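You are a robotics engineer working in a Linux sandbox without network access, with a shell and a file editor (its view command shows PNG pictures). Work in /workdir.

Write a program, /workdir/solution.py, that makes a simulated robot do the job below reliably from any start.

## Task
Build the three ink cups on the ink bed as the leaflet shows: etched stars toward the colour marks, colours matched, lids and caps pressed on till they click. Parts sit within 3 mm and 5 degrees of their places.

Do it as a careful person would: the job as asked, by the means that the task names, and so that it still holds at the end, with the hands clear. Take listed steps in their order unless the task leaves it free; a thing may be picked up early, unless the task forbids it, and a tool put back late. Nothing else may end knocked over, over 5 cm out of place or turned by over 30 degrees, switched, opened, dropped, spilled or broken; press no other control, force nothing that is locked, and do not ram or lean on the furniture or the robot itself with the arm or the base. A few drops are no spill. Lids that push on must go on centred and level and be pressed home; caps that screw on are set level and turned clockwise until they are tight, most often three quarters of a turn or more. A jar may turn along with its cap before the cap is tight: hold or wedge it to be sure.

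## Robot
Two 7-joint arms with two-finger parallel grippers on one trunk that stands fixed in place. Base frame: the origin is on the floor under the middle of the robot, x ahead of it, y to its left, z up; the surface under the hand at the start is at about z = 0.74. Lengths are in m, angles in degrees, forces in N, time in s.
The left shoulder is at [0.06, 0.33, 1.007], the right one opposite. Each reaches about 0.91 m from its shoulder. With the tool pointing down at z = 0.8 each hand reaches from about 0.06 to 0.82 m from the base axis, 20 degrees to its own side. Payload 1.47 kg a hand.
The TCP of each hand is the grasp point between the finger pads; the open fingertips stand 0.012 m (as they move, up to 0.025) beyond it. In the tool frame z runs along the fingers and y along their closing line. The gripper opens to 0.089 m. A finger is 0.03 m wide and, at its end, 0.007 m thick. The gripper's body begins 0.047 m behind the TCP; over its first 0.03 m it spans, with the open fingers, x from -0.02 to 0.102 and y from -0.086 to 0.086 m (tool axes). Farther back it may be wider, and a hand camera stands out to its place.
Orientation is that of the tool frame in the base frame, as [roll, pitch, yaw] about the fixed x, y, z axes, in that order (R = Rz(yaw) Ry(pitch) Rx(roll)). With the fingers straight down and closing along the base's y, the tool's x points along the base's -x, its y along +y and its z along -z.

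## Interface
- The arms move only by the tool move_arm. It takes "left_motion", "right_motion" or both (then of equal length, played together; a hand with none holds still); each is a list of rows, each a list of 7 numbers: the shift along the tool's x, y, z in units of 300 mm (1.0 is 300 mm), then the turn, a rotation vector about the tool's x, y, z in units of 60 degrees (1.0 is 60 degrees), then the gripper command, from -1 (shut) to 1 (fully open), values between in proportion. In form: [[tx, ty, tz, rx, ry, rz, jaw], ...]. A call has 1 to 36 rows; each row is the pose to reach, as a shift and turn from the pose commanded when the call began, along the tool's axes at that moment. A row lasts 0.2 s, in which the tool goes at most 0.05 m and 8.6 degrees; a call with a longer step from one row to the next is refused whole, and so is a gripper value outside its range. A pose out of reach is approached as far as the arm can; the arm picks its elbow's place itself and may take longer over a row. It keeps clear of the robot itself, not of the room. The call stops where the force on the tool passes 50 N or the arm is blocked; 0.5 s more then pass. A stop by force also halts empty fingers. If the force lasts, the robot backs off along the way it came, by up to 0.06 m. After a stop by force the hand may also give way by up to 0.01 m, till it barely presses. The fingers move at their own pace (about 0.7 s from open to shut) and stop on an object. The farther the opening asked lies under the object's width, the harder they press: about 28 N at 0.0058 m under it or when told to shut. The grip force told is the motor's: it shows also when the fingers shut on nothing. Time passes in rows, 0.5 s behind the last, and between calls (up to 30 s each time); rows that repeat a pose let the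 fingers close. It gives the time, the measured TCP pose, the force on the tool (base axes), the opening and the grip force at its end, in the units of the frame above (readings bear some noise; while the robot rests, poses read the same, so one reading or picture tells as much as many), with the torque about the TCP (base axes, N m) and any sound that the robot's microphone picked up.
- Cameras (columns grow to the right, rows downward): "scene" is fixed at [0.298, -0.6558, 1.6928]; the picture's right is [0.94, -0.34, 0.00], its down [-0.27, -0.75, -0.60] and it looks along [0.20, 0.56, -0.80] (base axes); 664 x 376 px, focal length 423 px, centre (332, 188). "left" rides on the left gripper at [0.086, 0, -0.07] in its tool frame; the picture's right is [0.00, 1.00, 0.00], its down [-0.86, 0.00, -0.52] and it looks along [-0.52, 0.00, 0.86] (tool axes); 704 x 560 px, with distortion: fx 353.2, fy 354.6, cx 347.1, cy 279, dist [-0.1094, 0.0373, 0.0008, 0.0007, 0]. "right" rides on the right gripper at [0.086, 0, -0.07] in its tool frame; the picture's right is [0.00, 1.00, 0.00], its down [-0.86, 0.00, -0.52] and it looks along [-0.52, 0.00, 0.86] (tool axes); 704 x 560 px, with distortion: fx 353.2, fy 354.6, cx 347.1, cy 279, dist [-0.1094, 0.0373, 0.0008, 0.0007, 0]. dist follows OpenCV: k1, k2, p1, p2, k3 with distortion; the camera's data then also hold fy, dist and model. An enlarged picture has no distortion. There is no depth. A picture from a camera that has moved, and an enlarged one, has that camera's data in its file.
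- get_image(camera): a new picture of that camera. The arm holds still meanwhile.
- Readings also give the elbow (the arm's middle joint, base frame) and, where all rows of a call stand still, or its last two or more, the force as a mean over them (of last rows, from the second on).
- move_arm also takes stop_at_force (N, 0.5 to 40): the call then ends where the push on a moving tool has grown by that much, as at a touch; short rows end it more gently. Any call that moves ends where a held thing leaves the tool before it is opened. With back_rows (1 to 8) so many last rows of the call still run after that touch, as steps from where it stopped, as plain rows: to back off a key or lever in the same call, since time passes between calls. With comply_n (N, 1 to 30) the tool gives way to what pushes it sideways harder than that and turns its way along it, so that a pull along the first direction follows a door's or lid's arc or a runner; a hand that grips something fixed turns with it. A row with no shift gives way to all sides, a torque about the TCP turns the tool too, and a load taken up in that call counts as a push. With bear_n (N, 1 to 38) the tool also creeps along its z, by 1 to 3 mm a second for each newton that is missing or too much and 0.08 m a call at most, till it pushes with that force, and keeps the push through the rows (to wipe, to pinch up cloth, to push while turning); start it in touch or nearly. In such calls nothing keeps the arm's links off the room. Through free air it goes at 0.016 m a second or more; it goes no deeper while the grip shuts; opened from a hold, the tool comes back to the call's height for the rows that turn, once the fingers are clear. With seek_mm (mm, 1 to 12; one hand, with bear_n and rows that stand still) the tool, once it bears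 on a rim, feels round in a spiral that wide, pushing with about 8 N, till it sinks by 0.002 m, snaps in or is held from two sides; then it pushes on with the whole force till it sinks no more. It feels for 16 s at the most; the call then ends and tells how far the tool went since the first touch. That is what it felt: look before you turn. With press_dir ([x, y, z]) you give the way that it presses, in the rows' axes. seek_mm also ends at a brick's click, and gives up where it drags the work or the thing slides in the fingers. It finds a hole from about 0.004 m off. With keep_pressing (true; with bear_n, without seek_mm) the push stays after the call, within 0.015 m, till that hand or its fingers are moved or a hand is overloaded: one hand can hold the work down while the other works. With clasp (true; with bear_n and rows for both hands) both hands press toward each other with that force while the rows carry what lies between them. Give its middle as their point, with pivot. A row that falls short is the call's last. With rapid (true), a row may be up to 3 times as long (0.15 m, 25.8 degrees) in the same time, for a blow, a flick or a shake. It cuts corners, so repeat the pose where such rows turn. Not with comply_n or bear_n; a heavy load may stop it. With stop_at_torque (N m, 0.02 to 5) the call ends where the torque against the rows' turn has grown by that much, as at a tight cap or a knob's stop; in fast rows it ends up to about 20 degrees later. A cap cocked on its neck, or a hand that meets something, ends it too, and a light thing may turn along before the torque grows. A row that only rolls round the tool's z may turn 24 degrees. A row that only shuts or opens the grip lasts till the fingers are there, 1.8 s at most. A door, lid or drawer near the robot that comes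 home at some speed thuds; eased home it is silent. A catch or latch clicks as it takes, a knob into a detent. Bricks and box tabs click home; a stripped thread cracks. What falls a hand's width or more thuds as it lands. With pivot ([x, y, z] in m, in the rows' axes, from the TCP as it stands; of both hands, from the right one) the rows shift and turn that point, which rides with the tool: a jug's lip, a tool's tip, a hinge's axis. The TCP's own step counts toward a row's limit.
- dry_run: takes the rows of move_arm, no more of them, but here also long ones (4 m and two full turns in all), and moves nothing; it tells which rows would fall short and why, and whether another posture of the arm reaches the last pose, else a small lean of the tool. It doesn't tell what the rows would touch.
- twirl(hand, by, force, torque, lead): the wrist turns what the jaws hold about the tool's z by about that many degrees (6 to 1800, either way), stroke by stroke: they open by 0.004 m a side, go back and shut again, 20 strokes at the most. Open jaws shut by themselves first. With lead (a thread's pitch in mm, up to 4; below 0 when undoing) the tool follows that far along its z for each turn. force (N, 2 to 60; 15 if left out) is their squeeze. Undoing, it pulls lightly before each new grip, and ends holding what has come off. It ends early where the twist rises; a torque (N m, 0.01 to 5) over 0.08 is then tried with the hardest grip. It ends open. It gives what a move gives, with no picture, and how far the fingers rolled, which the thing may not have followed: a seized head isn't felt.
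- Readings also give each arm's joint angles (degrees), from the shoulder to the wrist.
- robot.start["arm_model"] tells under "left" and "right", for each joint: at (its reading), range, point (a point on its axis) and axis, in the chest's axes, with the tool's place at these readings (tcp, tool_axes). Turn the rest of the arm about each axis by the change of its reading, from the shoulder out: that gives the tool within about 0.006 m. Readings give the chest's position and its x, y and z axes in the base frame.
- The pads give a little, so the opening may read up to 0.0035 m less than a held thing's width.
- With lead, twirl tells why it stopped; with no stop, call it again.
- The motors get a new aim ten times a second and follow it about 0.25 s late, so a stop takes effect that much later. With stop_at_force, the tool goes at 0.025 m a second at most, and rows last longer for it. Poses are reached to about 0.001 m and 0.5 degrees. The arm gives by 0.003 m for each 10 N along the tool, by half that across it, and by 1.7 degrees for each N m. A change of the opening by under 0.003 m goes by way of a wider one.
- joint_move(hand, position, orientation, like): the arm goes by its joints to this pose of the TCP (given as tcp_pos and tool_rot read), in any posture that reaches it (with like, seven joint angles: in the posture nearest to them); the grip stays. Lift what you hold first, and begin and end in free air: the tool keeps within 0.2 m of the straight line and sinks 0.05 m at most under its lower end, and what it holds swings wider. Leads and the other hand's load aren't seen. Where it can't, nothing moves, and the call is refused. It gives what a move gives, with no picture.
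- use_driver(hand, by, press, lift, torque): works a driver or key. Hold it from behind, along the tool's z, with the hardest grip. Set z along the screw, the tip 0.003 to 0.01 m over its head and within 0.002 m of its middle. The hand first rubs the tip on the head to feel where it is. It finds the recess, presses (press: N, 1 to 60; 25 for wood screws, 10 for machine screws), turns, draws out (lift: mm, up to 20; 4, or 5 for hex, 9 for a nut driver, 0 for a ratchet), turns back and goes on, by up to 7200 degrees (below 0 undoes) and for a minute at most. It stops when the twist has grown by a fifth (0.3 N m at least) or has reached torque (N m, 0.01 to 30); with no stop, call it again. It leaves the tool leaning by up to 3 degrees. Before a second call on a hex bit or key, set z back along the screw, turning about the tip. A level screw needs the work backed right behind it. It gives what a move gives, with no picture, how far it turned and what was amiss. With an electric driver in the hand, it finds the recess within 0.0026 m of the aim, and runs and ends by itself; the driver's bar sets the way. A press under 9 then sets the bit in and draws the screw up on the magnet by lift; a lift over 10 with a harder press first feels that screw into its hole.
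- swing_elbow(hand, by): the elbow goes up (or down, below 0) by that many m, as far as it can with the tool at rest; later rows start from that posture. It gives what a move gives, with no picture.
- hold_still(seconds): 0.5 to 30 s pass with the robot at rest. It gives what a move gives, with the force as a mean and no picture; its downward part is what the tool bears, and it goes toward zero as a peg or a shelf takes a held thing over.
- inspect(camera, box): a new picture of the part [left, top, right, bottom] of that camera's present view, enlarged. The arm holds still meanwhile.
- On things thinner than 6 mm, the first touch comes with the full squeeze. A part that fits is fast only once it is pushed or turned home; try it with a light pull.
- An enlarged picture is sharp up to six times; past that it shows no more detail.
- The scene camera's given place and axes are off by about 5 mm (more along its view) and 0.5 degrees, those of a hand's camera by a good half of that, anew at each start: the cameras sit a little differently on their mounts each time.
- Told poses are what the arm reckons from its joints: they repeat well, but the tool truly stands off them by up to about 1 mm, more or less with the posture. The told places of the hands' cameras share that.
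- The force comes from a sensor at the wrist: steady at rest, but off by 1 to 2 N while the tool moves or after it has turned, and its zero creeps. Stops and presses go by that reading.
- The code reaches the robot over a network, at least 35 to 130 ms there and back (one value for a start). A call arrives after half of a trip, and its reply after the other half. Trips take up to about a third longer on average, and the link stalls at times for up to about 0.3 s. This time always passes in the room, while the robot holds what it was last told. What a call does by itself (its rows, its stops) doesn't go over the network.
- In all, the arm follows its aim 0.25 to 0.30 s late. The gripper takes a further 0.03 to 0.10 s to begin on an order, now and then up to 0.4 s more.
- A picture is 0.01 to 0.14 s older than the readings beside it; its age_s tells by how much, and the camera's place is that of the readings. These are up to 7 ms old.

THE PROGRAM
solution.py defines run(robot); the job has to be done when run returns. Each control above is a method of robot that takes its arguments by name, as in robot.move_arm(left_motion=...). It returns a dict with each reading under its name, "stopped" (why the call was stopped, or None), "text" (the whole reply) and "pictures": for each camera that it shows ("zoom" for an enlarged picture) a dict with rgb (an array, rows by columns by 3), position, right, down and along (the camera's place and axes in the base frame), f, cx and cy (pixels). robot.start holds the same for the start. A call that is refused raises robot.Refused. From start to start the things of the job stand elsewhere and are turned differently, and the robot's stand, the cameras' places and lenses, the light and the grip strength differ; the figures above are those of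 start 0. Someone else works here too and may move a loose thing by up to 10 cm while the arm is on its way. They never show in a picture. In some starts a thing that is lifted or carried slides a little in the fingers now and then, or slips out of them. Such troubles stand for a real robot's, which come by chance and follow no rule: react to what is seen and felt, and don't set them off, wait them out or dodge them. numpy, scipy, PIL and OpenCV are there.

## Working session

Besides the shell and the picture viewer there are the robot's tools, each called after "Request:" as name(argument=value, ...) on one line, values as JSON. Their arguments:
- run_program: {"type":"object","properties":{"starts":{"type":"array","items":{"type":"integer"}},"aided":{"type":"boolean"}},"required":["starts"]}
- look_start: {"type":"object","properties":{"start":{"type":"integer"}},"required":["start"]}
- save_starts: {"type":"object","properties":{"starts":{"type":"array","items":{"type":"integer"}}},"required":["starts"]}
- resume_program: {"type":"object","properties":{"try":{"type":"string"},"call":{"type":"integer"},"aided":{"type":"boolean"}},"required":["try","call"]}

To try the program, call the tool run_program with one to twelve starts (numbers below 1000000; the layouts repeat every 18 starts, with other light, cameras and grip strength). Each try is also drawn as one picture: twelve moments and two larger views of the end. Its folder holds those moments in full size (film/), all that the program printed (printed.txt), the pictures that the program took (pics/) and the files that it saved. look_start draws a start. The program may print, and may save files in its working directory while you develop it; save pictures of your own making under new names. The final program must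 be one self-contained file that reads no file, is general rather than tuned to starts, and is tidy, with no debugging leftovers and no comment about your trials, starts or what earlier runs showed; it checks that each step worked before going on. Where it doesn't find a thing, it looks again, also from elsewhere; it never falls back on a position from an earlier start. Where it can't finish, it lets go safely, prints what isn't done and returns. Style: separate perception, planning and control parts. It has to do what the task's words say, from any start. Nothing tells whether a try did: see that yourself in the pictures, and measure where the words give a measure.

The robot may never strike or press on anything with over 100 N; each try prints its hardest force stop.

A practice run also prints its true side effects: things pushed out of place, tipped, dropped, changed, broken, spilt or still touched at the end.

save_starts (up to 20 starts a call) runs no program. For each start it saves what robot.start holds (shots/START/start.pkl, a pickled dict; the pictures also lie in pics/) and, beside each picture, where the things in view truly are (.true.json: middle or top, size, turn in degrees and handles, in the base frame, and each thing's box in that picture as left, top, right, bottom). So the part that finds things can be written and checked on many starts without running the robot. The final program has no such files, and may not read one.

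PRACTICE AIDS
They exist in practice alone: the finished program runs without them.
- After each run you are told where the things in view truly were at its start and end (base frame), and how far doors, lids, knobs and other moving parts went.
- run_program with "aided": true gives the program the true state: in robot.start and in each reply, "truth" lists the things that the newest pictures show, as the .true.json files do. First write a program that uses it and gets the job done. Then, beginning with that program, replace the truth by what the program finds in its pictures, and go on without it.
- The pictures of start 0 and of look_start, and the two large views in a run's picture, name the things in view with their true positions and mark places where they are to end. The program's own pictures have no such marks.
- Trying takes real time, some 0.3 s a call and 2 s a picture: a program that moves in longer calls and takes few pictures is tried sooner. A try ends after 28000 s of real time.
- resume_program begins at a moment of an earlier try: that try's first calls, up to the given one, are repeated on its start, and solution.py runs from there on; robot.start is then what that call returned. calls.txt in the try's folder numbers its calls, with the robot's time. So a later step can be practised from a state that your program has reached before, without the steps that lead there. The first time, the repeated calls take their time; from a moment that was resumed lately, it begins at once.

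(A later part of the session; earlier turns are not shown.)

Request:
run_program(starts=[26,28,29,30,31,32,33,34], aided=true)

```text
start 26: the program ran to its end; ended at 765 s after 312 calls; force stops 0; side effects: none; picture: runs/028_start26/film.png
truly, at the start (base frame, m): etched plate middle [0.656, 0.4, 0.745], turned -76.0 degrees; etched plate middle [0.561, 0.24, 0.745], turned 75.0 degrees; etched plate middle [0.491, 0.149, 0.745], turned -95.0 degrees; cup frame middle [0.783, -0.184, 0.75], turned -83.0 degrees; doctor ring middle [0.38, 0.111, 0.746], turned 173.0 degrees; doctor ring middle [0.489, 0.03, 0.746], turned 164.0 degrees; doctor ring middle [0.45, 0.426, 0.746], turned 112.0 degrees; cup barrel middle [0.443, 0.338, 0.761], turned -38.0 degrees; cup barrel middle [0.793, 0.326, 0.761], turned 24.0 degrees; cup barrel middle [0.79, 0.22, 0.761], turned 172.0 degrees; magnet core middle [0.366, -0.388, 0.767], turned -14.0 degrees; magnet core middle [0.551, -0.056, 0.767], turned -51.0 degrees; magnet core middle [0.539, -0.482, 0.767], turned 47.0 degrees; cup lid middle [0.659, -0.445, 0.755], turned 136.0 degrees; cup lid middle [0.562, -0.363, 0.755], turned 112.0 degrees; cup lid middle [0.399, -0.251, 0.755], turned 112.0 degrees
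truly, at the end (base frame, m): etched plate middle [0.65, -0.1, 0.761], turned -90.0 degrees; etched plate middle [0.65, -0.012, 0.761], turned -90.0 degrees; etched plate middle [0.65, -0.188, 0.761], turned -90.0 degrees; cup frame middle [0.672, -0.1, 0.777], turned -90.0 degrees; doctor ring middle [0.668, -0.101, 0.772], turned 123.0 degrees; doctor ring middle [0.669, -0.013, 0.772], turned 76.0 degrees; cup barrel middle [0.669, -0.014, 0.793], turned -17.0 degrees; cup barrel middle [0.668, -0.101, 0.793], turned -7.0 degrees; cup barrel middle [0.671, -0.19, 0.793], turned 142.0 degrees; magnet core middle [0.619, -0.213, 0.78], turned 1.0 degrees; magnet core middle [0.669, -0.015, 0.801], turned -48.0 degrees; magnet core middle [0.667, -0.101, 0.801], turned 85.0 degrees; cup lid middle [0.659, -0.445, 0.755], turned 136.0 degrees; cup lid middle [0.562, -0.363, 0.755], turned 112.0 degrees; cup lid middle [0.399, -0.251, 0.755], turned 112.0 degrees; filler cap middle [0.431, -0.18, 0.747], turned -110.0 degrees
[242 c111] Trying again: the frame slipped out of the fingers.
[609 c269] Trying again: the core slipped out of the fingers.
[733 c311] Stopped: the core was not found again.
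[765 c312] Not done: the core of the right cup, the lid of the left cup, the lid of the middle cup, the lid of the right cup, the cap of the left cup, the cap of the middle cup, the cap of the right cup.

start 28: the program ran to its end; ended at 1426 s after 598 calls; force stops 0; side effects: none; picture: runs/028_start28/film.png
truly, at the start (base frame, m): etched plate middle [0.598, 0.485, 0.745], turned -120.0 degrees; etched plate middle [0.485, 0.36, 0.745], turned -143.0 degrees; etched plate middle [0.514, -0.053, 0.745], turned 63.0 degrees; cup frame middle [0.829, -0.033, 0.75], turned -83.0 degrees; doctor ring middle [0.461, 0.045, 0.746], turned 71.0 degrees; doctor ring middle [0.544, 0.146, 0.746], turned 120.0 degrees; doctor ring middle [0.641, 0.307, 0.746], turned -149.0 degrees; cup barrel middle [0.715, 0.209, 0.761], turned 48.0 degrees; cup barrel middle [0.715, 0.469, 0.761], turned 78.0 degrees; cup barrel middle [0.793, 0.296, 0.761], turned -96.0 degrees; magnet core middle [0.675, -0.246, 0.767], turned 176.0 degrees; magnet core middle [0.565, -0.26, 0.767], turned -110.0 degrees; magnet core middle [0.722, -0.508, 0.767], turned 21.0 degrees; cup lid middle [0.642, -0.427, 0.755], turned 89.0 degrees; cup lid middle [0.919, -0.271, 0.755], turned 18.0 degrees; cup lid middle [0.805, -0.247, 0.755], turned 19.0 degrees
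truly, at the end (base frame, m): etched plate middle [0.65, 0.088, 0.761], turned -90.0 degrees; etched plate middle [0.65, 0.0, 0.761], turned -90.0 degrees; etched plate middle [0.65, -0.088, 0.761], turned -90.0 degrees; cup frame middle [0.673, 0.0, 0.777], turned -90.0 degrees; doctor ring middle [0.672, -0.083, 0.791], turned 3.0 degrees; doctor ring middle [0.671, 0.001, 0.772], turned 146.0 degrees; doctor ring middle [0.67, 0.089, 0.772], turned -80.0 degrees; cup barrel middle [0.67, 0.089, 0.793], turned 32.0 degrees; cup barrel middle [0.67, 0.001, 0.793], turned 34.0 degrees; cup barrel middle [0.66, -0.1, 0.794], turned -80.0 degrees; cup lid middle [0.67, 0.089, 0.824], turned 140.0 degrees; cup lid middle [0.67, 0.001, 0.824], turned 61.0 degrees; filler cap middle [0.67, 0.001, 0.841], turned 161.0 degrees; filler cap middle [0.525, -0.237, 0.749], turned 120.0 degrees; filler cap middle [0.67, 0.089, 0.841], turned -23.0 degrees
[127 c58] Trying again: the plate slipped out of the fingers.
[365 c172] Trying again: the ring slipped out of the fingers.
[538 c244] Trying again: the blue barrel does not look seated.
[574 c257] Trying again: the blue barrel slipped out of the fingers.
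[678 c302] Trying again: the core slipped out of the fingers.
[771 c347] Trying again: the core does not look seated.
[833 c373] Trying again: the blue lid slipped out of the fingers.
[1069 c464] Trying again: the cap slipped out of the fingers.
[1354 c549] Trying again: the cap did not go home.
[1376 c563] Trying again: the cap slipped out of the fingers.
[1411 c580] Trying again: the hand fell short of its goal.
[1412 c581] Trying again: the hand fell short of its goal.
[1413 c582] Trying again: the hand fell short of its goal.
[1414 c583] Trying again: the hand fell short of its goal.
[1414 c584] Trying again: the hand fell short of its goal.
[1415 c585] Trying again: the hand fell short of its goal.
[1416 c586] Trying again: the hand fell short of its goal.
[1417 c587] Trying again: the hand fell short of its goal.
[1418 c588] Trying again: the hand fell short of its goal.
[1418 c589] Trying again: the hand fell short of its goal.
[1419 c590] Trying again: the hand fell short of its goal.
[1420 c591] Trying again: the hand fell short of its goal.
[1421 c592] Trying again: the hand fell short of its goal.
[1422 c593] Trying again: the hand fell short of its goal.
[1422 c594] Trying again: the hand fell short of its goal.
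[1423 c595] Trying again: the hand fell short of its goal.
[1423 c595] Stopped: too many tries have failed.
[1426 c598] Not done: the cap of the right cup.

start 29: the program ran to its end; ended at 1295 s after 421 calls; force stops 0; side effects: none; picture: runs/028_start29/film.png
truly, at the start (base frame, m): etched plate middle [0.767, 0.485, 0.745], turned 49.0 degrees; etched plate middle [0.889, 0.271, 0.745], turned -81.0 degrees; etched plate middle [0.464, 0.163, 0.745], turned 65.0 degrees; cup frame middle [0.787, -0.078, 0.75], turned -80.0 degrees; doctor ring middle [0.754, 0.17, 0.746], turned 2.0 degrees; doctor ring middle [0.434, 0.33, 0.746], turned -43.0 degrees; doctor ring middle [0.625, 0.451, 0.746], turned 50.0 degrees; cup barrel middle [0.572, 0.284, 0.761], turned -44.0 degrees; cup barrel middle [0.664, 0.307, 0.761], turned 159.0 degrees; cup barrel middle [0.456, 0.497, 0.761], turned -92.0 degrees; magnet core middle [0.751, -0.498, 0.767], turned 112.0 degrees; magnet core middle [0.752, -0.286, 0.767], turned 172.0 degrees; magnet core middle [0.582, -0.471, 0.767], turned 134.0 degrees; cup lid middle [0.423, -0.208, 0.755], turned 70.0 degrees; cup lid middle [0.561, -0.188, 0.755], turned 99.0 degrees; cup lid middle [0.798, -0.36, 0.755], turned -82.0 degrees
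truly, at the end (base frame, m): etched plate middle [0.65, 0.001, 0.761], turned -90.0 degrees; etched plate middle [0.65, 0.088, 0.761], turned -90.0 degrees; etched plate middle [0.65, -0.087, 0.761], turned -90.0 degrees; cup frame middle [0.778, -0.009, 0.742], turned -89.0 degrees; doctor ring middle [0.754, 0.171, 0.746], turned 2.0 degrees; doctor ring middle [0.434, 0.33, 0.746], turned -43.0 degrees; doctor ring middle [0.625, 0.451, 0.746], turned 50.0 degrees; cup barrel middle [0.572, 0.284, 0.761], turned -44.0 degrees; cup barrel middle [0.664, 0.307, 0.761], turned 159.0 degrees; cup barrel middle [0.456, 0.497, 0.761], turned -92.0 degrees; magnet core middle [0.751, -0.498, 0.767], turned 112.0 degrees; magnet core middle [0.752, -0.286, 0.767], turned 172.0 degrees; magnet core middle [0.582, -0.471, 0.767], turned 134.0 degrees; cup lid middle [0.423, -0.208, 0.755], turned 70.0 degrees; cup lid middle [0.561, -0.188, 0.755], turned 99.0 degrees; cup lid middle [0.798, -0.36, 0.755], turned -82.0 degrees
[119 c58] Trying again: the fingers did not shut on the plate.
[254 c117] Trying again: the frame slipped out of the fingers.
[311 c130] Trying again: the frame slipped out of the fingers.
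[506 c185] Trying again: the fingers did not shut on the frame.
[548 c198] Trying again: the fingers did not shut on the frame.
[598 c213] Trying again: the fingers did not shut on the frame.
[643 c228] Trying again: the fingers did not shut on the frame.
[685 c241] Trying again: the fingers did not shut on the frame.
[726 c254] Trying again: the fingers did not shut on the frame.
[774 c269] Trying again: the fingers did not shut on the frame.
[811 c282] Trying again: the fingers did not shut on the frame.
[852 c295] Trying again: the fingers did not shut on the frame.
[899 c310] Trying again: the fingers did not shut on the frame.
[943 c323] Trying again: the fingers did not shut on the frame.
[1000 c336] Trying again: the fingers did not shut on the frame.
[1042 c349] Trying again: the fingers did not shut on the frame.
[1087 c362] Trying again: the fingers did not shut on the frame.
[1129 c375] Trying again: the fingers did not shut on the frame.
[1180 c390] Trying again: the fingers did not shut on the frame.
[1230 c405] Trying again: the fingers did not shut on the frame.
[1290 c420] Trying again: the fingers did not shut on the frame.
[1290 c420] Stopped: too many tries have failed.
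[1295 c421] Not done: the frame, the ring of the left cup, the ring of the middle cup, the ring of the right cup, the barrel of the left cup, the barrel of the middle cup, the barrel of the right cup, the core of the left cup, the core of the middle cup, the core of the right cup, the lid of the left cup, the lid of the middle cup, the lid of the right cup, the cap of the left cup, the cap of the middle cup, the cap of the right cup.

start 30: the program ran to its end; ended at 1075 s after 472 calls; force stops 0; side effects: none; picture: runs/028_start30/film.png
truly, at the start (base frame, m): etched plate middle [0.542, 0.345, 0.745], turned -117.0 degrees; etched plate middle [0.48, 0.071, 0.745], turned 56.0 degrees; etched plate middle [0.44, 0.245, 0.745], turned -90.0 degrees; cup frame middle [0.816, -0.024, 0.75], turned -93.0 degrees; doctor ring middle [0.528, -0.109, 0.746], turned -1.0 degrees; doctor ring middle [0.476, 0.513, 0.746], turned 19.0 degrees; doctor ring middle [0.715, 0.289, 0.746], turned 34.0 degrees; cup barrel middle [0.764, 0.366, 0.761], turned 4.0 degrees; cup barrel middle [0.702, 0.47, 0.761], turned -47.0 degrees; cup barrel middle [0.609, 0.199, 0.761], turned -31.0 degrees; magnet core middle [0.499, -0.27, 0.767], turned 84.0 degrees; magnet core middle [0.439, -0.098, 0.767], turned -29.0 degrees; magnet core middle [0.657, -0.311, 0.767], turned 2.0 degrees; cup lid middle [0.61, -0.441, 0.755], turned -148.0 degrees; cup lid middle [0.703, -0.227, 0.755], turned 79.0 degrees; cup lid middle [0.786, -0.465, 0.755], turned -178.0 degrees
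truly, at the end (base frame, m): etched plate middle [0.65, 0.088, 0.761], turned -90.0 degrees; etched plate middle [0.65, -0.088, 0.761], turned -90.0 degrees; etched plate middle [0.65, 0.001, 0.761], turned -90.0 degrees; cup frame middle [0.674, 0.0, 0.777], turned -90.0 degrees; doctor ring middle [0.671, -0.088, 0.772], turned -15.0 degrees; doctor ring middle [0.67, 0.089, 0.772], turned -16.0 degrees; doctor ring middle [0.671, 0.0, 0.772], turned 33.0 degrees; cup barrel middle [0.67, 0.089, 0.793], turned 8.0 degrees; cup barrel middle [0.671, -0.001, 0.793], turned -81.0 degrees; cup barrel middle [0.671, -0.087, 0.793], turned -36.0 degrees; cup lid middle [0.67, 0.089, 0.824], turned -101.0 degrees; cup lid middle [0.671, -0.001, 0.824], turned 93.0 degrees; cup lid middle [0.671, -0.087, 0.824], turned -141.0 degrees; filler cap middle [0.671, -0.001, 0.841], turned -89.0 degrees; filler cap middle [0.67, 0.089, 0.841], turned -40.0 degrees; filler cap middle [0.671, -0.087, 0.841], turned 65.0 degrees
[126 c59] Trying again: the plate slipped out of the fingers.
[237 c114] Trying again: the plate slipped out of the fingers.
[341 c167] Trying again: the frame slipped out of the fingers.
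[403 c182] Trying again: the frame slipped out of the fingers.
[660 c289] Trying again: the red barrel slipped out of the fingers.
[718 c315] Trying again: the core slipped out of the fingers.
[752 c328] Trying again: the core slipped out of the fingers.
[1075 c472] All three ink cups are built.

start 31: the program ran to its end; ended at 875 s after 418 calls; force stops 0; side effects: none; picture: runs/028_start31/film.png
truly, at the start (base frame, m): etched plate middle [0.451, 0.376, 0.745], turned 164.0 degrees; etched plate middle [0.63, 0.328, 0.745], turned 109.0 degrees; etched plate middle [0.501, 0.142, 0.745], turned -86.0 degrees; cup frame middle [0.78, 0.017, 0.75], turned -97.0 degrees; doctor ring middle [0.653, 0.221, 0.746], turned 9.0 degrees; doctor ring middle [0.511, -0.038, 0.746], turned 177.0 degrees; doctor ring middle [0.566, 0.498, 0.746], turned -176.0 degrees; cup barrel middle [0.755, 0.225, 0.761], turned 166.0 degrees; cup barrel middle [0.774, 0.306, 0.761], turned 76.0 degrees; cup barrel middle [0.758, 0.445, 0.761], turned 35.0 degrees; magnet core middle [0.642, -0.284, 0.767], turned 82.0 degrees; magnet core middle [0.793, -0.3, 0.767], turned -68.0 degrees; magnet core middle [0.669, -0.378, 0.767], turned 173.0 degrees; cup lid middle [0.783, -0.408, 0.755], turned 68.0 degrees; cup lid middle [0.429, -0.043, 0.755], turned 42.0 degrees; cup lid middle [0.818, -0.213, 0.755], turned 98.0 degrees
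truly, at the end (base frame, m): etched plate middle [0.65, 0.0, 0.761], turned -89.0 degrees; etched plate middle [0.65, 0.088, 0.761], turned -90.0 degrees; etched plate middle [0.65, -0.088, 0.761], turned -90.0 degrees; cup frame middle [0.672, 0.0, 0.777], turned -90.0 degrees; doctor ring middle [0.67, 0.0, 0.772], turned -34.0 degrees; doctor ring middle [0.67, -0.088, 0.772], turned 156.0 degrees; doctor ring middle [0.669, 0.087, 0.772], turned 148.0 degrees; cup barrel middle [0.669, 0.087, 0.793], turned 155.0 degrees; cup barrel middle [0.67, 0.0, 0.793], turned 53.0 degrees; cup barrel middle [0.67, -0.087, 0.793], turned -7.0 degrees; magnet core middle [0.67, 0.0, 0.801], turned -39.0 degrees; magnet core middle [0.67, -0.087, 0.801], turned -160.0 degrees; cup lid middle [0.669, 0.087, 0.824], turned 112.0 degrees; cup lid middle [0.67, 0.0, 0.824], turned 60.0 degrees; cup lid middle [0.67, -0.087, 0.824], turned 115.0 degrees; filler cap middle [0.67, 0.0, 0.841], turned -38.0 degrees
[183 c88] Trying again: the fingers met something over the plate.
[350 c173] Trying again: the yellow barrel slipped out of the fingers.
[724 c342] Trying again: the cap slipped out of the fingers.
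[875 c418] All three ink cups are built.

start 32: the program ran to its end; ended at 434 s after 164 calls; force stops 0; side effects: none; picture: runs/028_start32/film.png
truly, at the start (base frame, m): etched plate middle [0.461, 0.446, 0.745], turned -109.0 degrees; etched plate middle [0.555, 0.269, 0.745], turned 4.0 degrees; etched plate middle [0.504, -0.015, 0.745], turned 157.0 degrees; cup frame middle [0.773, 0.004, 0.75], turned -96.0 degrees; doctor ring middle [0.455, 0.119, 0.746], turned -36.0 degrees; doctor ring middle [0.677, 0.339, 0.746], turned 77.0 degrees; doctor ring middle [0.747, 0.502, 0.746], turned 70.0 degrees; cup barrel middle [0.821, 0.377, 0.761], turned -73.0 degrees; cup barrel middle [0.772, 0.232, 0.761], turned 54.0 degrees; cup barrel middle [0.374, 0.289, 0.761], turned 15.0 degrees; magnet core middle [0.447, -0.428, 0.767], turned 133.0 degrees; magnet core middle [0.394, -0.207, 0.767], turned 38.0 degrees; magnet core middle [0.471, -0.13, 0.767], turned -142.0 degrees; cup lid middle [0.547, -0.287, 0.755], turned -38.0 degrees; cup lid middle [0.584, -0.433, 0.755], turned -116.0 degrees; cup lid middle [0.659, -0.257, 0.755], turned -32.0 degrees
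truly, at the end (base frame, m): etched plate middle [0.65, 0.088, 0.761], turned -90.0 degrees; etched plate middle [0.65, 0.0, 0.761], turned -90.0 degrees; etched plate middle [0.65, -0.088, 0.761], turned -90.0 degrees; cup frame middle [0.741, -0.007, 0.776], turned -91.0 degrees; doctor ring middle [0.455, 0.119, 0.746], turned -36.0 degrees; doctor ring middle [0.677, 0.339, 0.746], turned 77.0 degrees; doctor ring middle [0.747, 0.502, 0.746], turned 70.0 degrees; cup barrel middle [0.821, 0.377, 0.761], turned -73.0 degrees; cup barrel middle [0.772, 0.232, 0.761], turned 54.0 degrees; cup barrel middle [0.374, 0.289, 0.761], turned 15.0 degrees; magnet core middle [0.447, -0.428, 0.767], turned 133.0 degrees; magnet core middle [0.394, -0.207, 0.767], turned 38.0 degrees; magnet core middle [0.471, -0.13, 0.767], turned -142.0 degrees; cup lid middle [0.547, -0.287, 0.755], turned -38.0 degrees; cup lid middle [0.584, -0.433, 0.755], turned -116.0 degrees; cup lid middle [0.659, -0.257, 0.755], turned -32.0 degrees
[234 c108] Trying again: the frame slipped out of the fingers.
[277 c121] Trying again: the frame slipped out of the fingers.
[402 c163] Stopped: the frame was not found again.
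[434 c164] Not done: the frame, the ring of the left cup, the ring of the middle cup, the ring of the right cup, the barrel of the left cup, the barrel of the middle cup, the barrel of the right cup, the core of the left cup, the core of the middle cup, the core of the right cup, the lid of the left cup, the lid of the middle cup, the lid of the right cup, the cap of the left cup, the cap of the middle cup, the cap of the right cup.

start 33: the program ran to its end; ended at 957 s after 448 calls; force stops 0; side effects: none; picture: runs/028_start33/film.png
truly, at the start (base frame, m): etched plate middle [0.47, 0.139, 0.745], turned 170.0 degrees; etched plate middle [0.636, 0.085, 0.745], turned -26.0 degrees; etched plate middle [0.491, -0.053, 0.745], turned -9.0 degrees; cup frame middle [0.78, -0.106, 0.75], turned -99.0 degrees; doctor ring middle [0.535, -0.281, 0.746], turned -170.0 degrees; doctor ring middle [0.879, 0.188, 0.746], turned 167.0 degrees; doctor ring middle [0.771, 0.132, 0.746], turned -3.0 degrees; cup barrel middle [0.638, 0.304, 0.761], turned -90.0 degrees; cup barrel middle [0.736, 0.359, 0.761], turned -49.0 degrees; cup barrel middle [0.744, 0.221, 0.761], turned 24.0 degrees; magnet core middle [0.627, -0.542, 0.767], turned 40.0 degrees; magnet core middle [0.418, -0.317, 0.767], turned -57.0 degrees; magnet core middle [0.505, -0.387, 0.767], turned 1.0 degrees; cup lid middle [0.816, -0.42, 0.755], turned -50.0 degrees; cup lid middle [0.558, -0.727, 0.755], turned 117.0 degrees; cup lid middle [0.414, -0.443, 0.755], turned -168.0 degrees
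truly, at the end (base frame, m): etched plate middle [0.65, -0.112, 0.761], turned -90.0 degrees; etched plate middle [0.65, -0.2, 0.761], turned -90.0 degrees; etched plate middle [0.65, -0.288, 0.761], turned -90.0 degrees; cup frame middle [0.673, -0.2, 0.777], turned -90.0 degrees; doctor ring middle [0.67, -0.288, 0.772], turned -159.0 degrees; doctor ring middle [0.67, -0.113, 0.772], turned 174.0 degrees; doctor ring middle [0.67, -0.199, 0.772], turned -34.0 degrees; cup barrel middle [0.67, -0.112, 0.793], turned -120.0 degrees; cup barrel middle [0.67, -0.2, 0.793], turned -106.0 degrees; cup barrel middle [0.67, -0.288, 0.793], turned -26.0 degrees; magnet core middle [0.67, -0.2, 0.801], turned -134.0 degrees; cup lid middle [0.67, -0.112, 0.824], turned -15.0 degrees; cup lid middle [0.67, -0.2, 0.824], turned 166.0 degrees; cup lid middle [0.67, -0.288, 0.824], turned -149.0 degrees
[199 c93] Trying again: the plate slipped out of the fingers.
[351 c165] Trying again: the fingers did not shut on the ring.
[486 c224] Trying again: the yellow barrel slipped out of the fingers.
[557 c252] Trying again: the blue barrel slipped out of the fingers.
[660 c297] Trying again: the core slipped out of the fingers.
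[957 c448] All three ink cups are built.

start 34: the program ran to its end; ended at 658 s after 219 calls; force stops 0; side effects: none; picture: runs/028_start34/film.png
truly, at the start (base frame, m): etched plate middle [0.612, 0.277, 0.745], turned -88.0 degrees; etched plate middle [0.682, 0.158, 0.745], turned 92.0 degrees; etched plate middle [0.467, -0.092, 0.745], turned -19.0 degrees; cup frame middle [0.8, -0.115, 0.75], turned -93.0 degrees; doctor ring middle [0.753, 0.402, 0.746], turned 47.0 degrees; doctor ring middle [0.793, 0.232, 0.746], turned 90.0 degrees; doctor ring middle [0.585, 0.088, 0.746], turned 104.0 degrees; cup barrel middle [0.447, 0.078, 0.761], turned -18.0 degrees; cup barrel middle [0.606, 0.41, 0.761], turned 95.0 degrees; cup barrel middle [0.804, 0.116, 0.761], turned 68.0 degrees; magnet core middle [0.435, -0.551, 0.767], turned -159.0 degrees; magnet core middle [0.881, -0.407, 0.767], turned -60.0 degrees; magnet core middle [0.737, -0.378, 0.767], turned -165.0 degrees; cup lid middle [0.664, -0.572, 0.755], turned 138.0 degrees; cup lid middle [0.361, -0.228, 0.755], turned 9.0 degrees; cup lid middle [0.644, -0.345, 0.755], turned 130.0 degrees
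truly, at the end (base frame, m): etched plate middle [0.65, -0.1, 0.761], turned -90.0 degrees; etched plate middle [0.65, -0.012, 0.761], turned -90.0 degrees; etched plate middle [0.65, -0.188, 0.761], turned -89.0 degrees; cup frame middle [0.774, -0.11, 0.742], turned -91.0 degrees; doctor ring middle [0.753, 0.402, 0.746], turned 47.0 degrees; doctor ring middle [0.793, 0.232, 0.746], turned 90.0 degrees; doctor ring middle [0.585, 0.088, 0.746], turned 104.0 degrees; cup barrel middle [0.447, 0.078, 0.761], turned -18.0 degrees; cup barrel middle [0.606, 0.41, 0.761], turned 95.0 degrees; cup barrel middle [0.669, 0.218, 0.761], turned 71.0 degrees; magnet core middle [0.435, -0.551, 0.767], turned -159.0 degrees; magnet core middle [0.881, -0.407, 0.767], turned -60.0 degrees; magnet core middle [0.737, -0.378, 0.767], turned -165.0 degrees; cup lid middle [0.664, -0.572, 0.755], turned 138.0 degrees; cup lid middle [0.361, -0.228, 0.755], turned 9.0 degrees; cup lid middle [0.644, -0.345, 0.755], turned 130.0 degrees
[223 c109] Trying again: the frame slipped out of the fingers.
[268 c122] Trying again: the frame slipped out of the fingers.
[327 c135] Trying again: the frame slipped out of the fingers.
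[430 c155] Trying again: the fingers did not shut on the frame.
[481 c171] Trying again: the yellow barrel slipped out of the fingers.
[626 c218] Stopped: the frame was not found again.
[658 c219] Not done: the frame, the ring of the left cup, the ring of the middle cup, the ring of the right cup, the barrel of the left cup, the barrel of the middle cup, the barrel of the right cup, the core of the left cup, the core of the middle cup, the core of the right cup, the lid of the left cup, the lid of the middle cup, the lid of the right cup, the cap of the left cup, the cap of the middle cup, the cap of the right cup.
```

```bash
cd /workdir; ls; ls runs | tail -20; wc src/*; cat dev/build.sh; cat dev/lg.sh
```

```text
dev
pics
runs
shots
solution.py
src
start0
026_start6
026_start7
026_start8
026_start9
027_start18
027_start19
027_start20
027_start21
027_start22
027_start23
027_start24
027_start25
028_start26
028_start28
028_start29
028_start30
028_start31
028_start32
028_start33
028_start34
   474   2550  19603 src/a_models.py
   727   4693  38663 src/b_perception.py
   538   3557  28563 src/c_planning.py
   499   2459  23754 src/d_control.py
  2238  13259 110583 total
#!/bin/bash
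cd /workdir; cat src/[a-y]_*.py > solution.py
for f in "$@"; do cat dev/$f.py >> solution.py; done
python3 -c "import ast;ast.parse(open('solution.py').read())" && python3 -m pyflakes solution.py 2>/dev/null | head; wc -l solution.py
#!/bin/bash
# lg.sh rundir from to : log lines between call numbers, short
awk -v a=$2 -v b=$3 '{c=substr($3,2)+0; if (c>=a && c<=b) print}' /workdir/runs/$1/log.txt | sed -E 's/^ *([0-9.]+) +[0-9]+s /\1 /; s/ +/ /g; s/q \[[^]]*\] //; s/; the commanded pose is now the measured one//' | cut -c1-${4:-330}
```

```bash
cd /workdir; cat src/a_models.py
```

```text
"""Builds the three ink cups on the ink bed, in the order of the leaflet.

The file has four parts: models of the things, the steps and the hand, perception,
planning and control. Lengths are in mm and angles in degrees throughout.
A thing's pose is a 4 x 4 matrix. A hand's pose is a "stance":
[x, y, z, azimuth, lean, roll], where the azimuth is the side on which the
hand's camera stands and a positive lean tips the fingers toward that side.
"""
from copy import copy
from dataclasses import dataclass, replace
from functools import cached_property, lru_cache
from itertools import product

import cv2
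import numpy as np
from scipy.spatial import ConvexHull
from scipy.spatial.transform import Rotation

# ============================================================================
# Geometry
# ============================================================================

UP = np.array([0.0, 0.0, 1.0])


def pose_of(place=(0, 0, 0), axes=np.eye(3)):
    pose = np.eye(4)
    pose[:3, :3], pose[:3, 3] = axes, place
    return pose


def turned(vector):
    """The rotation matrix of a rotation vector."""
    return Rotation.from_rotvec(vector, degrees=True).as_matrix()


def upright(x, y, z, yaw=0.0):
    return pose_of((x, y, z), turned(yaw * UP))


def inverse(pose):
    return pose_of(-pose[:3, 3] @ pose[:3, :3], pose[:3, :3].T)


def carried(pose, points):
    return np.asarray(points, float) @ pose[:3, :3].T + pose[:3, 3]


def nudge(twist, frame):
    """The motion by a shift and a turn that are given in a frame's axes."""
    return frame @ pose_of(twist[:3], turned(twist[3:])) @ inverse(frame)


def twist_of(pose):
    return np.r_[pose[:3, 3], Rotation.from_matrix(pose[:3, :3]).as_rotvec(degrees=True)]


def bearing(vector):
    return float(np.degrees(np.arctan2(vector[1], vector[0])))


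def yaw_of(pose):
    return bearing(pose[:3, 0])


def slant_of(pose):
    return float(np.degrees(np.arccos(np.clip(pose[2, 2], -1, 1))))


def wrapped(angle):
    return (angle + 180) % 360 - 180


def gap(a, b):
    """The level distance between two poses."""
    return float(np.linalg.norm(a[:2, 3] - b[:2, 3]))


def attitude(azimuth, lean=0.0, roll=0.0):
    turn = Rotation.from_euler('ZXY', [azimuth, roll, -lean], degrees=True)
    return turn.as_matrix() * [1, -1, -1]


def tool_pose(stance):
    return pose_of(stance[:3], attitude(*stance[3:]))


def stance_of(pose, near_azimuth):
    turn = Rotation.from_matrix(pose[:3, :3] * [1, -1, -1])
    azimuth, roll, pitch = turn.as_euler('ZXY', degrees=True)
    return np.r_[pose[:3, 3], near_azimuth + wrapped(azimuth - near_azimuth), -pitch, roll]


def shifted(stance, shift):
    return stance + np.r_[shift, 0, 0, 0]


# ============================================================================
# Models of the things, of the leaflet's steps and of the hand
# ============================================================================

def outside_by(excess):
    """Signed distance from how far points exceed each of a solid's bounds."""
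    return np.linalg.norm(np.maximum(excess, 0), axis=-1) + np.minimum(excess.max(-1), 0)


class Block:
    def __init__(self, x, y, z):
        self.low, self.high = np.array([x, y, z], float).T

    def distance(self, points):
        return outside_by(np.maximum(self.low - points, points - self.high))

    def corners(self):
        return np.array(list(product(*zip(self.low, self.high))))


class Tube:
    def __init__(self, inner, outer, z, at=(0, 0)):
        self.inner, self.outer, self.z, self.at = inner or -outer, outer, z, at

    def distance(self, points):
        r = np.hypot(points[..., 0] - self.at[0], points[..., 1] - self.at[1])
        z = points[..., 2]
        return outside_by(np.stack([np.maximum(self.inner - r, r - self.outer),
                                    np.maximum(self.z[0] - z, z - self.z[1])], -1))

    def corners(self):
        return np.vstack([circle(self.outer, z, self.at, 16)[:, :3] for z in self.z])


class Tent:
    """A card that stands folded like a roof, with its front foot along y."""

    def __init__(self, width, length, rise):
        self.half, self.sin, self.cos = width / 2, np.sin(np.radians(rise)), np.cos(np.radians(rise))
        self.ridge, self.height = length * self.cos, length * self.sin

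    def distance(self, points):
        x, y, z = np.moveaxis(points, -1, 0)
        slope = z * self.cos + (np.abs(x - self.ridge) - self.ridge) * self.sin
        return np.maximum.reduce([slope, np.abs(y) - self.half, z - self.height])

    def corners(self):
        section = (0, 0), (self.ridge, self.height), (2 * self.ridge, 0)
        return np.array([(x, y, z) for x, z in section for y in (-self.half, self.half)])


def circle(radius, z, at=(0, 0), count=None):
    """Samples of a level circle, as rows of a point and its tangent."""
    angle = np.linspace(0, 2 * np.pi, count or max(12, int(radius * 1.8)), endpoint=False)
    cos, sin, zero = np.cos(angle), np.sin(angle), 0 * angle
    return np.c_[at[0] + radius * cos, at[1] + radius * sin, zero + z, -sin, cos, zero]


def line(start, end, spacing=4.0):
    start, end = np.array(start, float), np.array(end, float)
    length = np.linalg.norm(end - start)
    count = max(1, int(length / spacing))
    share = (np.arange(count)[:, None] + 0.5) / count
    return np.c_[start + (end - start) * share, np.tile((end - start) / length, (count, 1))]


def polygon(corners, z, spacing=4.0):
    return np.vstack([line((*a, z), (*b, z), spacing)
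                      for a, b in zip(corners, np.roll(corners, -1, 0))])


def rectangle(x, y, z, spacing=4.0):
    return polygon([(x[0], y[0]), (x[1], y[0]), (x[1], y[1]), (x[0], y[1])], z, spacing)


@dataclass(eq=False)
class Shape:
    """What a kind of thing looks like; its origin is under its middle."""
    name: str
    solids: list
    outline: np.ndarray        # level edges that stand out from above
    details: np.ndarray        # its other edges
    skin: np.ndarray           # points that show its colour
    walls: tuple = ()          # round walls as (radius, from z, to z)
    is_round: bool = True

    def __post_init__(self):
        self.edges = np.vstack([self.outline, self.details])
        self.corners = np.vstack([solid.corners() for solid in self.solids])
        self.height = self.corners[:, 2].max()
        self.radius = np.linalg.norm(self.corners[:, :2], axis=1).max()
        self.level = float(np.median(self.outline[:, 2]))

    @cached_property
    def surface(self):
        """Points all over the outside."""
        ticks = [np.linspace(low, high, int((high - low) / 5) + 2)
                 for low, high in zip(self.corners.min(0), self.corners.max(0))]
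        points = np.array(list(product(*ticks)))
        return np.vstack([self.corners, self.edges[:, :3], points[np.abs(self.distance(points) + 0.9) < 1]])

    def resting(self, axes):
        """The pose in which it has these axes and touches the plane z = 0, with its middle over the origin."""
        middle = self.height / 2 * axes[:, 2]
        return pose_of((-middle[0], -middle[1], -(self.corners @ axes[2]).min()), axes)

    def distance(self, points):
        return np.minimum.reduce([solid.distance(points) for solid in self.solids])

    def edges_from(self, eye):
        """The edges, with the round walls' flanks as seen from a point."""
        flanks = []
        for (radius, low, high), side in product(self.walls, (-1, 1)):
            if np.hypot(*eye[:2]) > radius + 8:
                angle = np.arctan2(eye[1], eye[0]) + side * np.arccos(radius / np.hypot(*eye[:2]))
                foot = radius * np.cos(angle), radius * np.sin(angle)
                flanks.append(line((*foot, low), (*foot, high), 3.0))
        return np.vstack([self.edges] + flanks)


def turned_shape(name, solids, outline, details, skin, walls):
    def circles(rims):
        return np.vstack([circle(*rim) for rim in rims])
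    return Shape(name, solids, circles(outline), circles(details), circles(skin)[:, :3], walls)


TABLE_HEIGHT = 740.0
PITCH = 88.0
STATIONS = (PITCH, 0.0, -PITCH)
BED_HEIGHT = 16.0
CUP_X = 20.0
PINS = ((36.0, 142.0), (36.0, -142.0))
RIB_X, RIB_WIDTH = 33.6, 4.8
STAR_X = -33.0


def mark_points(station):
    return np.array([(x, station + y, 0) for x in (-69, -66, -63) for y in range(-18, 19, 6)], float)


def bed_shape():
    outline = [rectangle((-77.4, 65.4), (-157.3, 157.3), -0.6, 9.0)]
    solids = [Block((-77.4, 65.4), (-157.3, 157.3), (-BED_HEIGHT, -0.3)),
              Block((-18, 6), (-180, 180), (-BED_HEIGHT, -8))]
    for pin in PINS:
        solids += [Tube(0, 9, (0, 11), pin), Tube(0, 3, (0, 25), pin)]
    fences = []
    for y in STATIONS:
        outline.append(rectangle((-73.1, -59.0), (y - 24, y + 24), 0.0))
        for end in (-1, 1):
            solids.append(Block(sorted((end * 31, end * 53.3)), (y - 31.3, y + 31.3), (-1, 3.5)))
            fences += [line((end * x, y - 27, 4.1), (end * x, y + 27, 4.1), 6.0) for x in (50.8, 53.3)]
            fences += [line((end * 32, y + side, 4.1), (end * 49, y + side, 4.1))
                       for side in (-31.3, -28.7, 28.7, 31.3)]
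    skin = np.vstack([mark_points(y) for y in STATIONS])
    return Shape('bed', solids, np.vstack(outline), np.vstack(fences), skin, is_round=False)


def plate_shape():
    angle = np.radians(np.arange(10) * 36)
    reach = np.where(np.arange(10) % 2, 5.45, 13.7)
    star = polygon(np.c_[STAR_X + reach * np.cos(angle), reach * np.sin(angle)], 10.3, 2.5)
    size = (-50, 50), (-28, 28)
    skin = np.array([(x, y, 10) for x in range(-12, 45, 8) for y in range(-20, 21, 10)], float)
    return Shape('plate', [Block(*size, (0, 10))], rectangle((-49.5, 49.5), (-27.65, 27.65), 9.8),
                 np.vstack([star, rectangle(*size, 0.4)]), skin, is_round=False)


def frame_shape():
    rib = RIB_X - RIB_WIDTH / 2, RIB_X + RIB_WIDTH / 2
    outline = [circle(25.75, 2.2, (-2.7, y)) for y in STATIONS] + [rectangle((-35.8, 35.9), (-154, 154), 2.2, 8.0)]
    details = [circle(3.6, 2, (13.3, y)) for _, y in PINS] + [rectangle(rib, (-154, 154), 20, 8.0)]
    solids = [Block((-36, 36), (-154, 154), (0, 2)), Block(rib, (-154, 154), (0, 20))]
    skin = np.array([(x, y, 2) for x in range(-24, 25, 8) for y in (-125, -44, 44, 125)], float)
    return Shape('frame', solids, np.vstack(outline), np.vstack(details), skin, is_round=False)


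def leaflet_shape():
    tent = Tent(421, 300, 60)

    def on_card(y, along):
        return along * tent.cos, y, 1.5 + along * tent.sin
    foot = line(on_card(-tent.half, 0), on_card(tent.half, 0), 6.0)
    sides = [line(on_card(y, 0), on_card(y, 200)) for y in (-tent.half, tent.half)]
    skin = np.array([on_card(y, 2.5) for y in range(-200, 201, 10)])
    return Shape('leaflet', [tent], foot, np.vstack(sides), skin, is_round=False)


BED, PLATE, FRAME, LEAFLET = bed_shape(), plate_shape(), frame_shape(), leaflet_shape()
RING = turned_shape(
    'ring', [Tube(20.8, 24.9, (0, 12)), Tube(21.6, 24.0, (0, 13))],
    outline=[(25.05, 12.2), (20.9, 12.2)], details=[(25.05, 0.5), (20.9, 0.5)],
    skin=[(22.8, 13)], walls=[(24.9, 1, 12)])
BARREL = turned_shape(
    'barrel', [Tube(16.85, 20.4, (0, 7)), Tube(16.85, 24.9, (6.5, 37)),
               Tube(21.2, 24.9, (7, 42)), Tube(21.6, 23.9, (7, 43))],
    outline=[(24.9, 42), (21.4, 43)], details=[(16.85, 37), (16.85, 0), (20.3, 0.4), (24.9, 7)],
    skin=[(22.8, 43), (19, 37)], walls=[(24.9, 8, 41)])
CORE = turned_shape(
    'core', [Tube(0, 13, (0, 15)), Tube(0, 7, (0, 36)), Tube(0, 20.45, (35, 38)), Tube(0, 6, (36, 54))],
    outline=[(20.35, 38)], details=[(20.3, 35.1), (5.8, 53.3), (12.85, 14.5), (12.85, 0.5)],
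    skin=[(11, 38), (16, 38)], walls=[(13, 1, 14), (6, 39, 53), (7, 16, 34)])
LID = turned_shape(
    'lid', [Tube(25.3, 28.4, (0, 20.6)), Tube(22, 28.4, (6, 20.6)),
            Tube(3.9, 25.9, (20, 23.1)), Tube(3.9, 6, (20, 30))],
    outline=[(28.4, 20.8)],
    details=[(28.4, 0.3), (25.3, 0.1), (21.9, 5.9), (21.8, 19.8), (3.8, 19.9), (26.1, 23.4), (3.8, 30.1), (5.8, 29.9)],
    skin=[(13, 23.1), (21, 23.1)], walls=[(28.4, 1, 20)])
CAP = turned_shape(
    'cap', [Tube(0, 9, (0, 13.5)), Tube(0, 7.7, (0, 15))],
    outline=[(8.9, 13.9, (0, 0), 28)], details=[(8.9, 0.1, (0, 0), 28), (6.6, 0, (0, 0), 20)],
    skin=[(3, 15), (6, 15)], walls=[(9, 1, 13)])

STOCK = {PLATE: 3, FRAME: 1, RING: 3, BARREL: 3, CORE: 3, LID: 3, CAP: 3, LEAFLET: 1}
COLOURED = (BARREL, LID)
CLICKING = (LID, CAP)
REST_TILTS = {PLATE: (0, 180), FRAME: (0,), RING: (0, 90), BARREL: (0, 90, 180),
              CORE: (0, 78, 180), LID: (0, 90, 161, 180), CAP: (0, 90, 180)}
STEADY_TILTS = {PLATE: 60, FRAME: 0, RING: 35, BARREL: 18, CORE: 12, LID: 32, CAP: 24}  # it falls back on its foot
GRIP_WIDTHS = {PLATE: 56, FRAME: RIB_WIDTH, RING: 50, BARREL: 50, CORE: 12, LID: 57, CAP: 18}


@dataclass(eq=False)
class Thing:
    shape: Shape
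    pose: np.ndarray
    colour: str = None
    score: float = 1.0
    built: bool = False
    lost: bool = False
    clicked: bool = False

    @property
    def middle(self):
        return carried(self.pose, self.shape.height / 2 * UP)

    @property
    def corners(self):
        return carried(self.pose, self.shape.corners)

    def distance(self, points):
        return self.shape.distance(carried(inverse(self.pose), points))

    def plan_distance(self, points):
        """How far points lie outside this thing as seen from above."""
        local = carried(inverse(self.pose), points * [1, 1, 0] + self.pose[2, 3] * UP)
        if self.shape.is_round:
            return np.linalg.norm(local[..., :2], axis=-1) - self.shape.radius
        return self.shape.distance(local * [1, 1, 0] + (self.shape.corners[:, 2].min() + 1) * UP)

    def at_rest(self, z):
        """The pose that it takes when it is let go on a level surface."""
        slant, axis = slant_of(self.pose), np.cross(UP, self.pose[:3, 2])
        tilt = min(REST_TILTS[self.shape], key=lambda option: abs(option - slant))
        axes = turned((tilt - slant) * axis / (np.linalg.norm(axis) + 1e-12)) @ self.pose[:3, :3]
        return pose_of((*self.middle[:2], z)) @ self.shape.resting(axes)

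    def covers(self, other):
        return self.plan_distance(other.pose[:3, 3]) < 0

    def __str__(self):
        return f'{self.colour} {self.shape.name}' if self.shape in COLOURED else self.shape.name


class Table:
    """The table top: its height and its convex outline, given anticlockwise."""

    def __init__(self, z, outline):
        along = np.roll(outline, -1, 0) - outline
        self.z, self.outline = z, outline
        self.inward = along[:, ::-1] * [-1, 1] / np.linalg.norm(along, axis=1, keepdims=True)
        self.levels = (self.inward * outline).sum(1)

    def margin(self, points):
        """How far points lie inside the outline."""
        return (points[..., :2] @ self.inward.T - self.levels).min(-1)


@dataclass(eq=False)
class Step:
    """One step of the leaflet: a part goes on a base, at a place given in the base's frame."""
    shape: Shape
    station: int                # None for the frame, which spans all three
    base: Shape
    place: tuple
    catch: float                # how much too high the part stands when it has missed its seat
    lead: float                 # from how high above its seat it can touch something

    @property
    def key(self):
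        return self.shape, self.station

    @property
    def base_key(self):
        return self.base, self.station if self.base.is_round else None

    def is_done_by(self, part, seat, leeway):
        """Whether a part sits in the seat; the leeway widens what counts as level and down."""
        offset = twist_of(inverse(seat) @ part.pose)
        if self.shape in CLICKING:
            return part.clicked and np.abs(offset[:3]).max() < 3 * leeway
        square = self.shape.is_round or abs(offset[5]) < 3
        down = offset[2] < leeway * (0.8 + min(self.catch, 7) / 5)
        return square and down and gap(part.pose, seat) < 4 and slant_of(part.pose) < 1.8 * leeway

    def is_felt_home(self, touch, height, leeway):
        """Whether a part is down, by its height over the seat or by how far it has sunk since its first touch."""
        slack = leeway + (2.5 if self.shape is FRAME else 1.3)
        return height < slack or height < slack + 2 and touch - height > self.catch - 1

    def __str__(self):
        where = '' if self.station is None else f' of the {("left", "middle", "right")[self.station]} cup'
        return f'the {self.shape.name}{where}'


def leaflet_stages():
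    """The leaflet's steps in their order; those of one stage may come in any order."""
    def stage(shape, base, catch, lead, place):
        return [Step(shape, k, base, place(y), catch, lead) for k, y in enumerate(STATIONS)]
    return [stage(PLATE, BED, 4.3, 5, lambda y: (0, y, 0)),
            [Step(FRAME, None, BED, (22.7, 0, 11), 14, 16)],
            stage(RING, FRAME, 3, 4, lambda y: (-2.7, y, -1)),
            stage(BARREL, RING, 7, 8, lambda y: (0, 0, 6)),
            stage(CORE, BARREL, 6.5, 42, lambda y: (0, 0, 2)),
            stage(LID, BARREL, 6, 20, lambda y: (0, 0, 37)),
            stage(CAP, LID, 6.5, 7, lambda y: (0, 0, 24))]


STAGES = leaflet_stages()


def stages_left(seated):
    stages = [[step for step in stage if step.key not in seated] for stage in STAGES]
    return [stage for stage in stages if stage]


FULL_OPENING = 88.8
FINGER_HALF_WIDTH = 15.0
CAMERA_PLACE = np.array([86.0, 0.0, -70.0])
CAMERA_ALONG = np.array([-0.517, 0.0, 0.856])


def fingertip(opening):
    """How far the fingertips stand beyond the TCP; they swing on 55 mm links."""
    return np.sqrt(55 ** 2 - ((opening - 18) / 2) ** 2) - 30


def finger_pieces(opening):
    """Corners of the convex pieces of both fingers, in the tool's frame."""
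    pad, tip = opening / 2, fingertip(opening)
    elbow_y, elbow_z = np.interp(opening, (0, 22, 58, 89), (53, 63, 77, 87)), -38 - opening ** 2 / 290
    sections = [
        (FINGER_HALF_WIDTH, [(pad, tip), (pad + 7, tip), (pad + 7, tip - 8), (pad, tip - 8)]),
        (FINGER_HALF_WIDTH, [(pad, tip - 7.5), (pad + 14, tip - 7.5), (pad + 14, tip - 42), (pad, tip - 42)]),
        (12, [(pad, tip - 36), (pad + 24, tip - 36), (pad + 26, tip - 56), (pad, tip - 56)]),
        (9, [(pad + 20, tip - 42), (elbow_y, elbow_z), (elbow_y, elbow_z - 12), (12, -62), (pad, tip - 50)])]
    return [np.array([(x, side * y, z) for x in (-half, half) for y, z in section])
            for half, section in sections for side in (-1, 1)]


def fingertip_shape():
    """The edges of the open fingers that stand out against the table in the hand's own camera."""
    rounding = 0.4
    pad, tip, half = FULL_OPENING / 2 + rounding, fingertip(FULL_OPENING) - rounding, FINGER_HALF_WIDTH - rounding
    strokes = [((-12, pad, tip), (10, pad, tip)), ((-half, pad, tip - 3), (-half, pad, tip - 30)),
               ((half, pad + 1.2, tip), (half, pad + 5, tip))]
    edges = np.vstack([line(*np.multiply(stroke, (1, side, 1)), 0.8) for stroke in strokes for side in (-1, 1)])
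    return Shape('fingertips', [PALM], edges, edges[:0], edges[:0, :3], is_round=False)


PALM = Block((-23, 23), (-52, 52), (-62, -45))
FINGERTIPS = fingertip_shape()
HAND_BODY = [Block((-23, 23), (-52, 52), (-95, -45)), Block((-38, 38), (-52, 52), (-250, -95)),
             Block((-58, -33), (-20, 20), (-120, -75)), Block((74, 112), (-16, 16), (-100, -60)),
             Block((30, 80), (-8, 8), (-140, -100))]

PARKED_HAND = turned_shape('hand', [Tube(0, 130, (-50, 300))], [(130, 0)], [(130, 0)], [(0, 0)], [])
```

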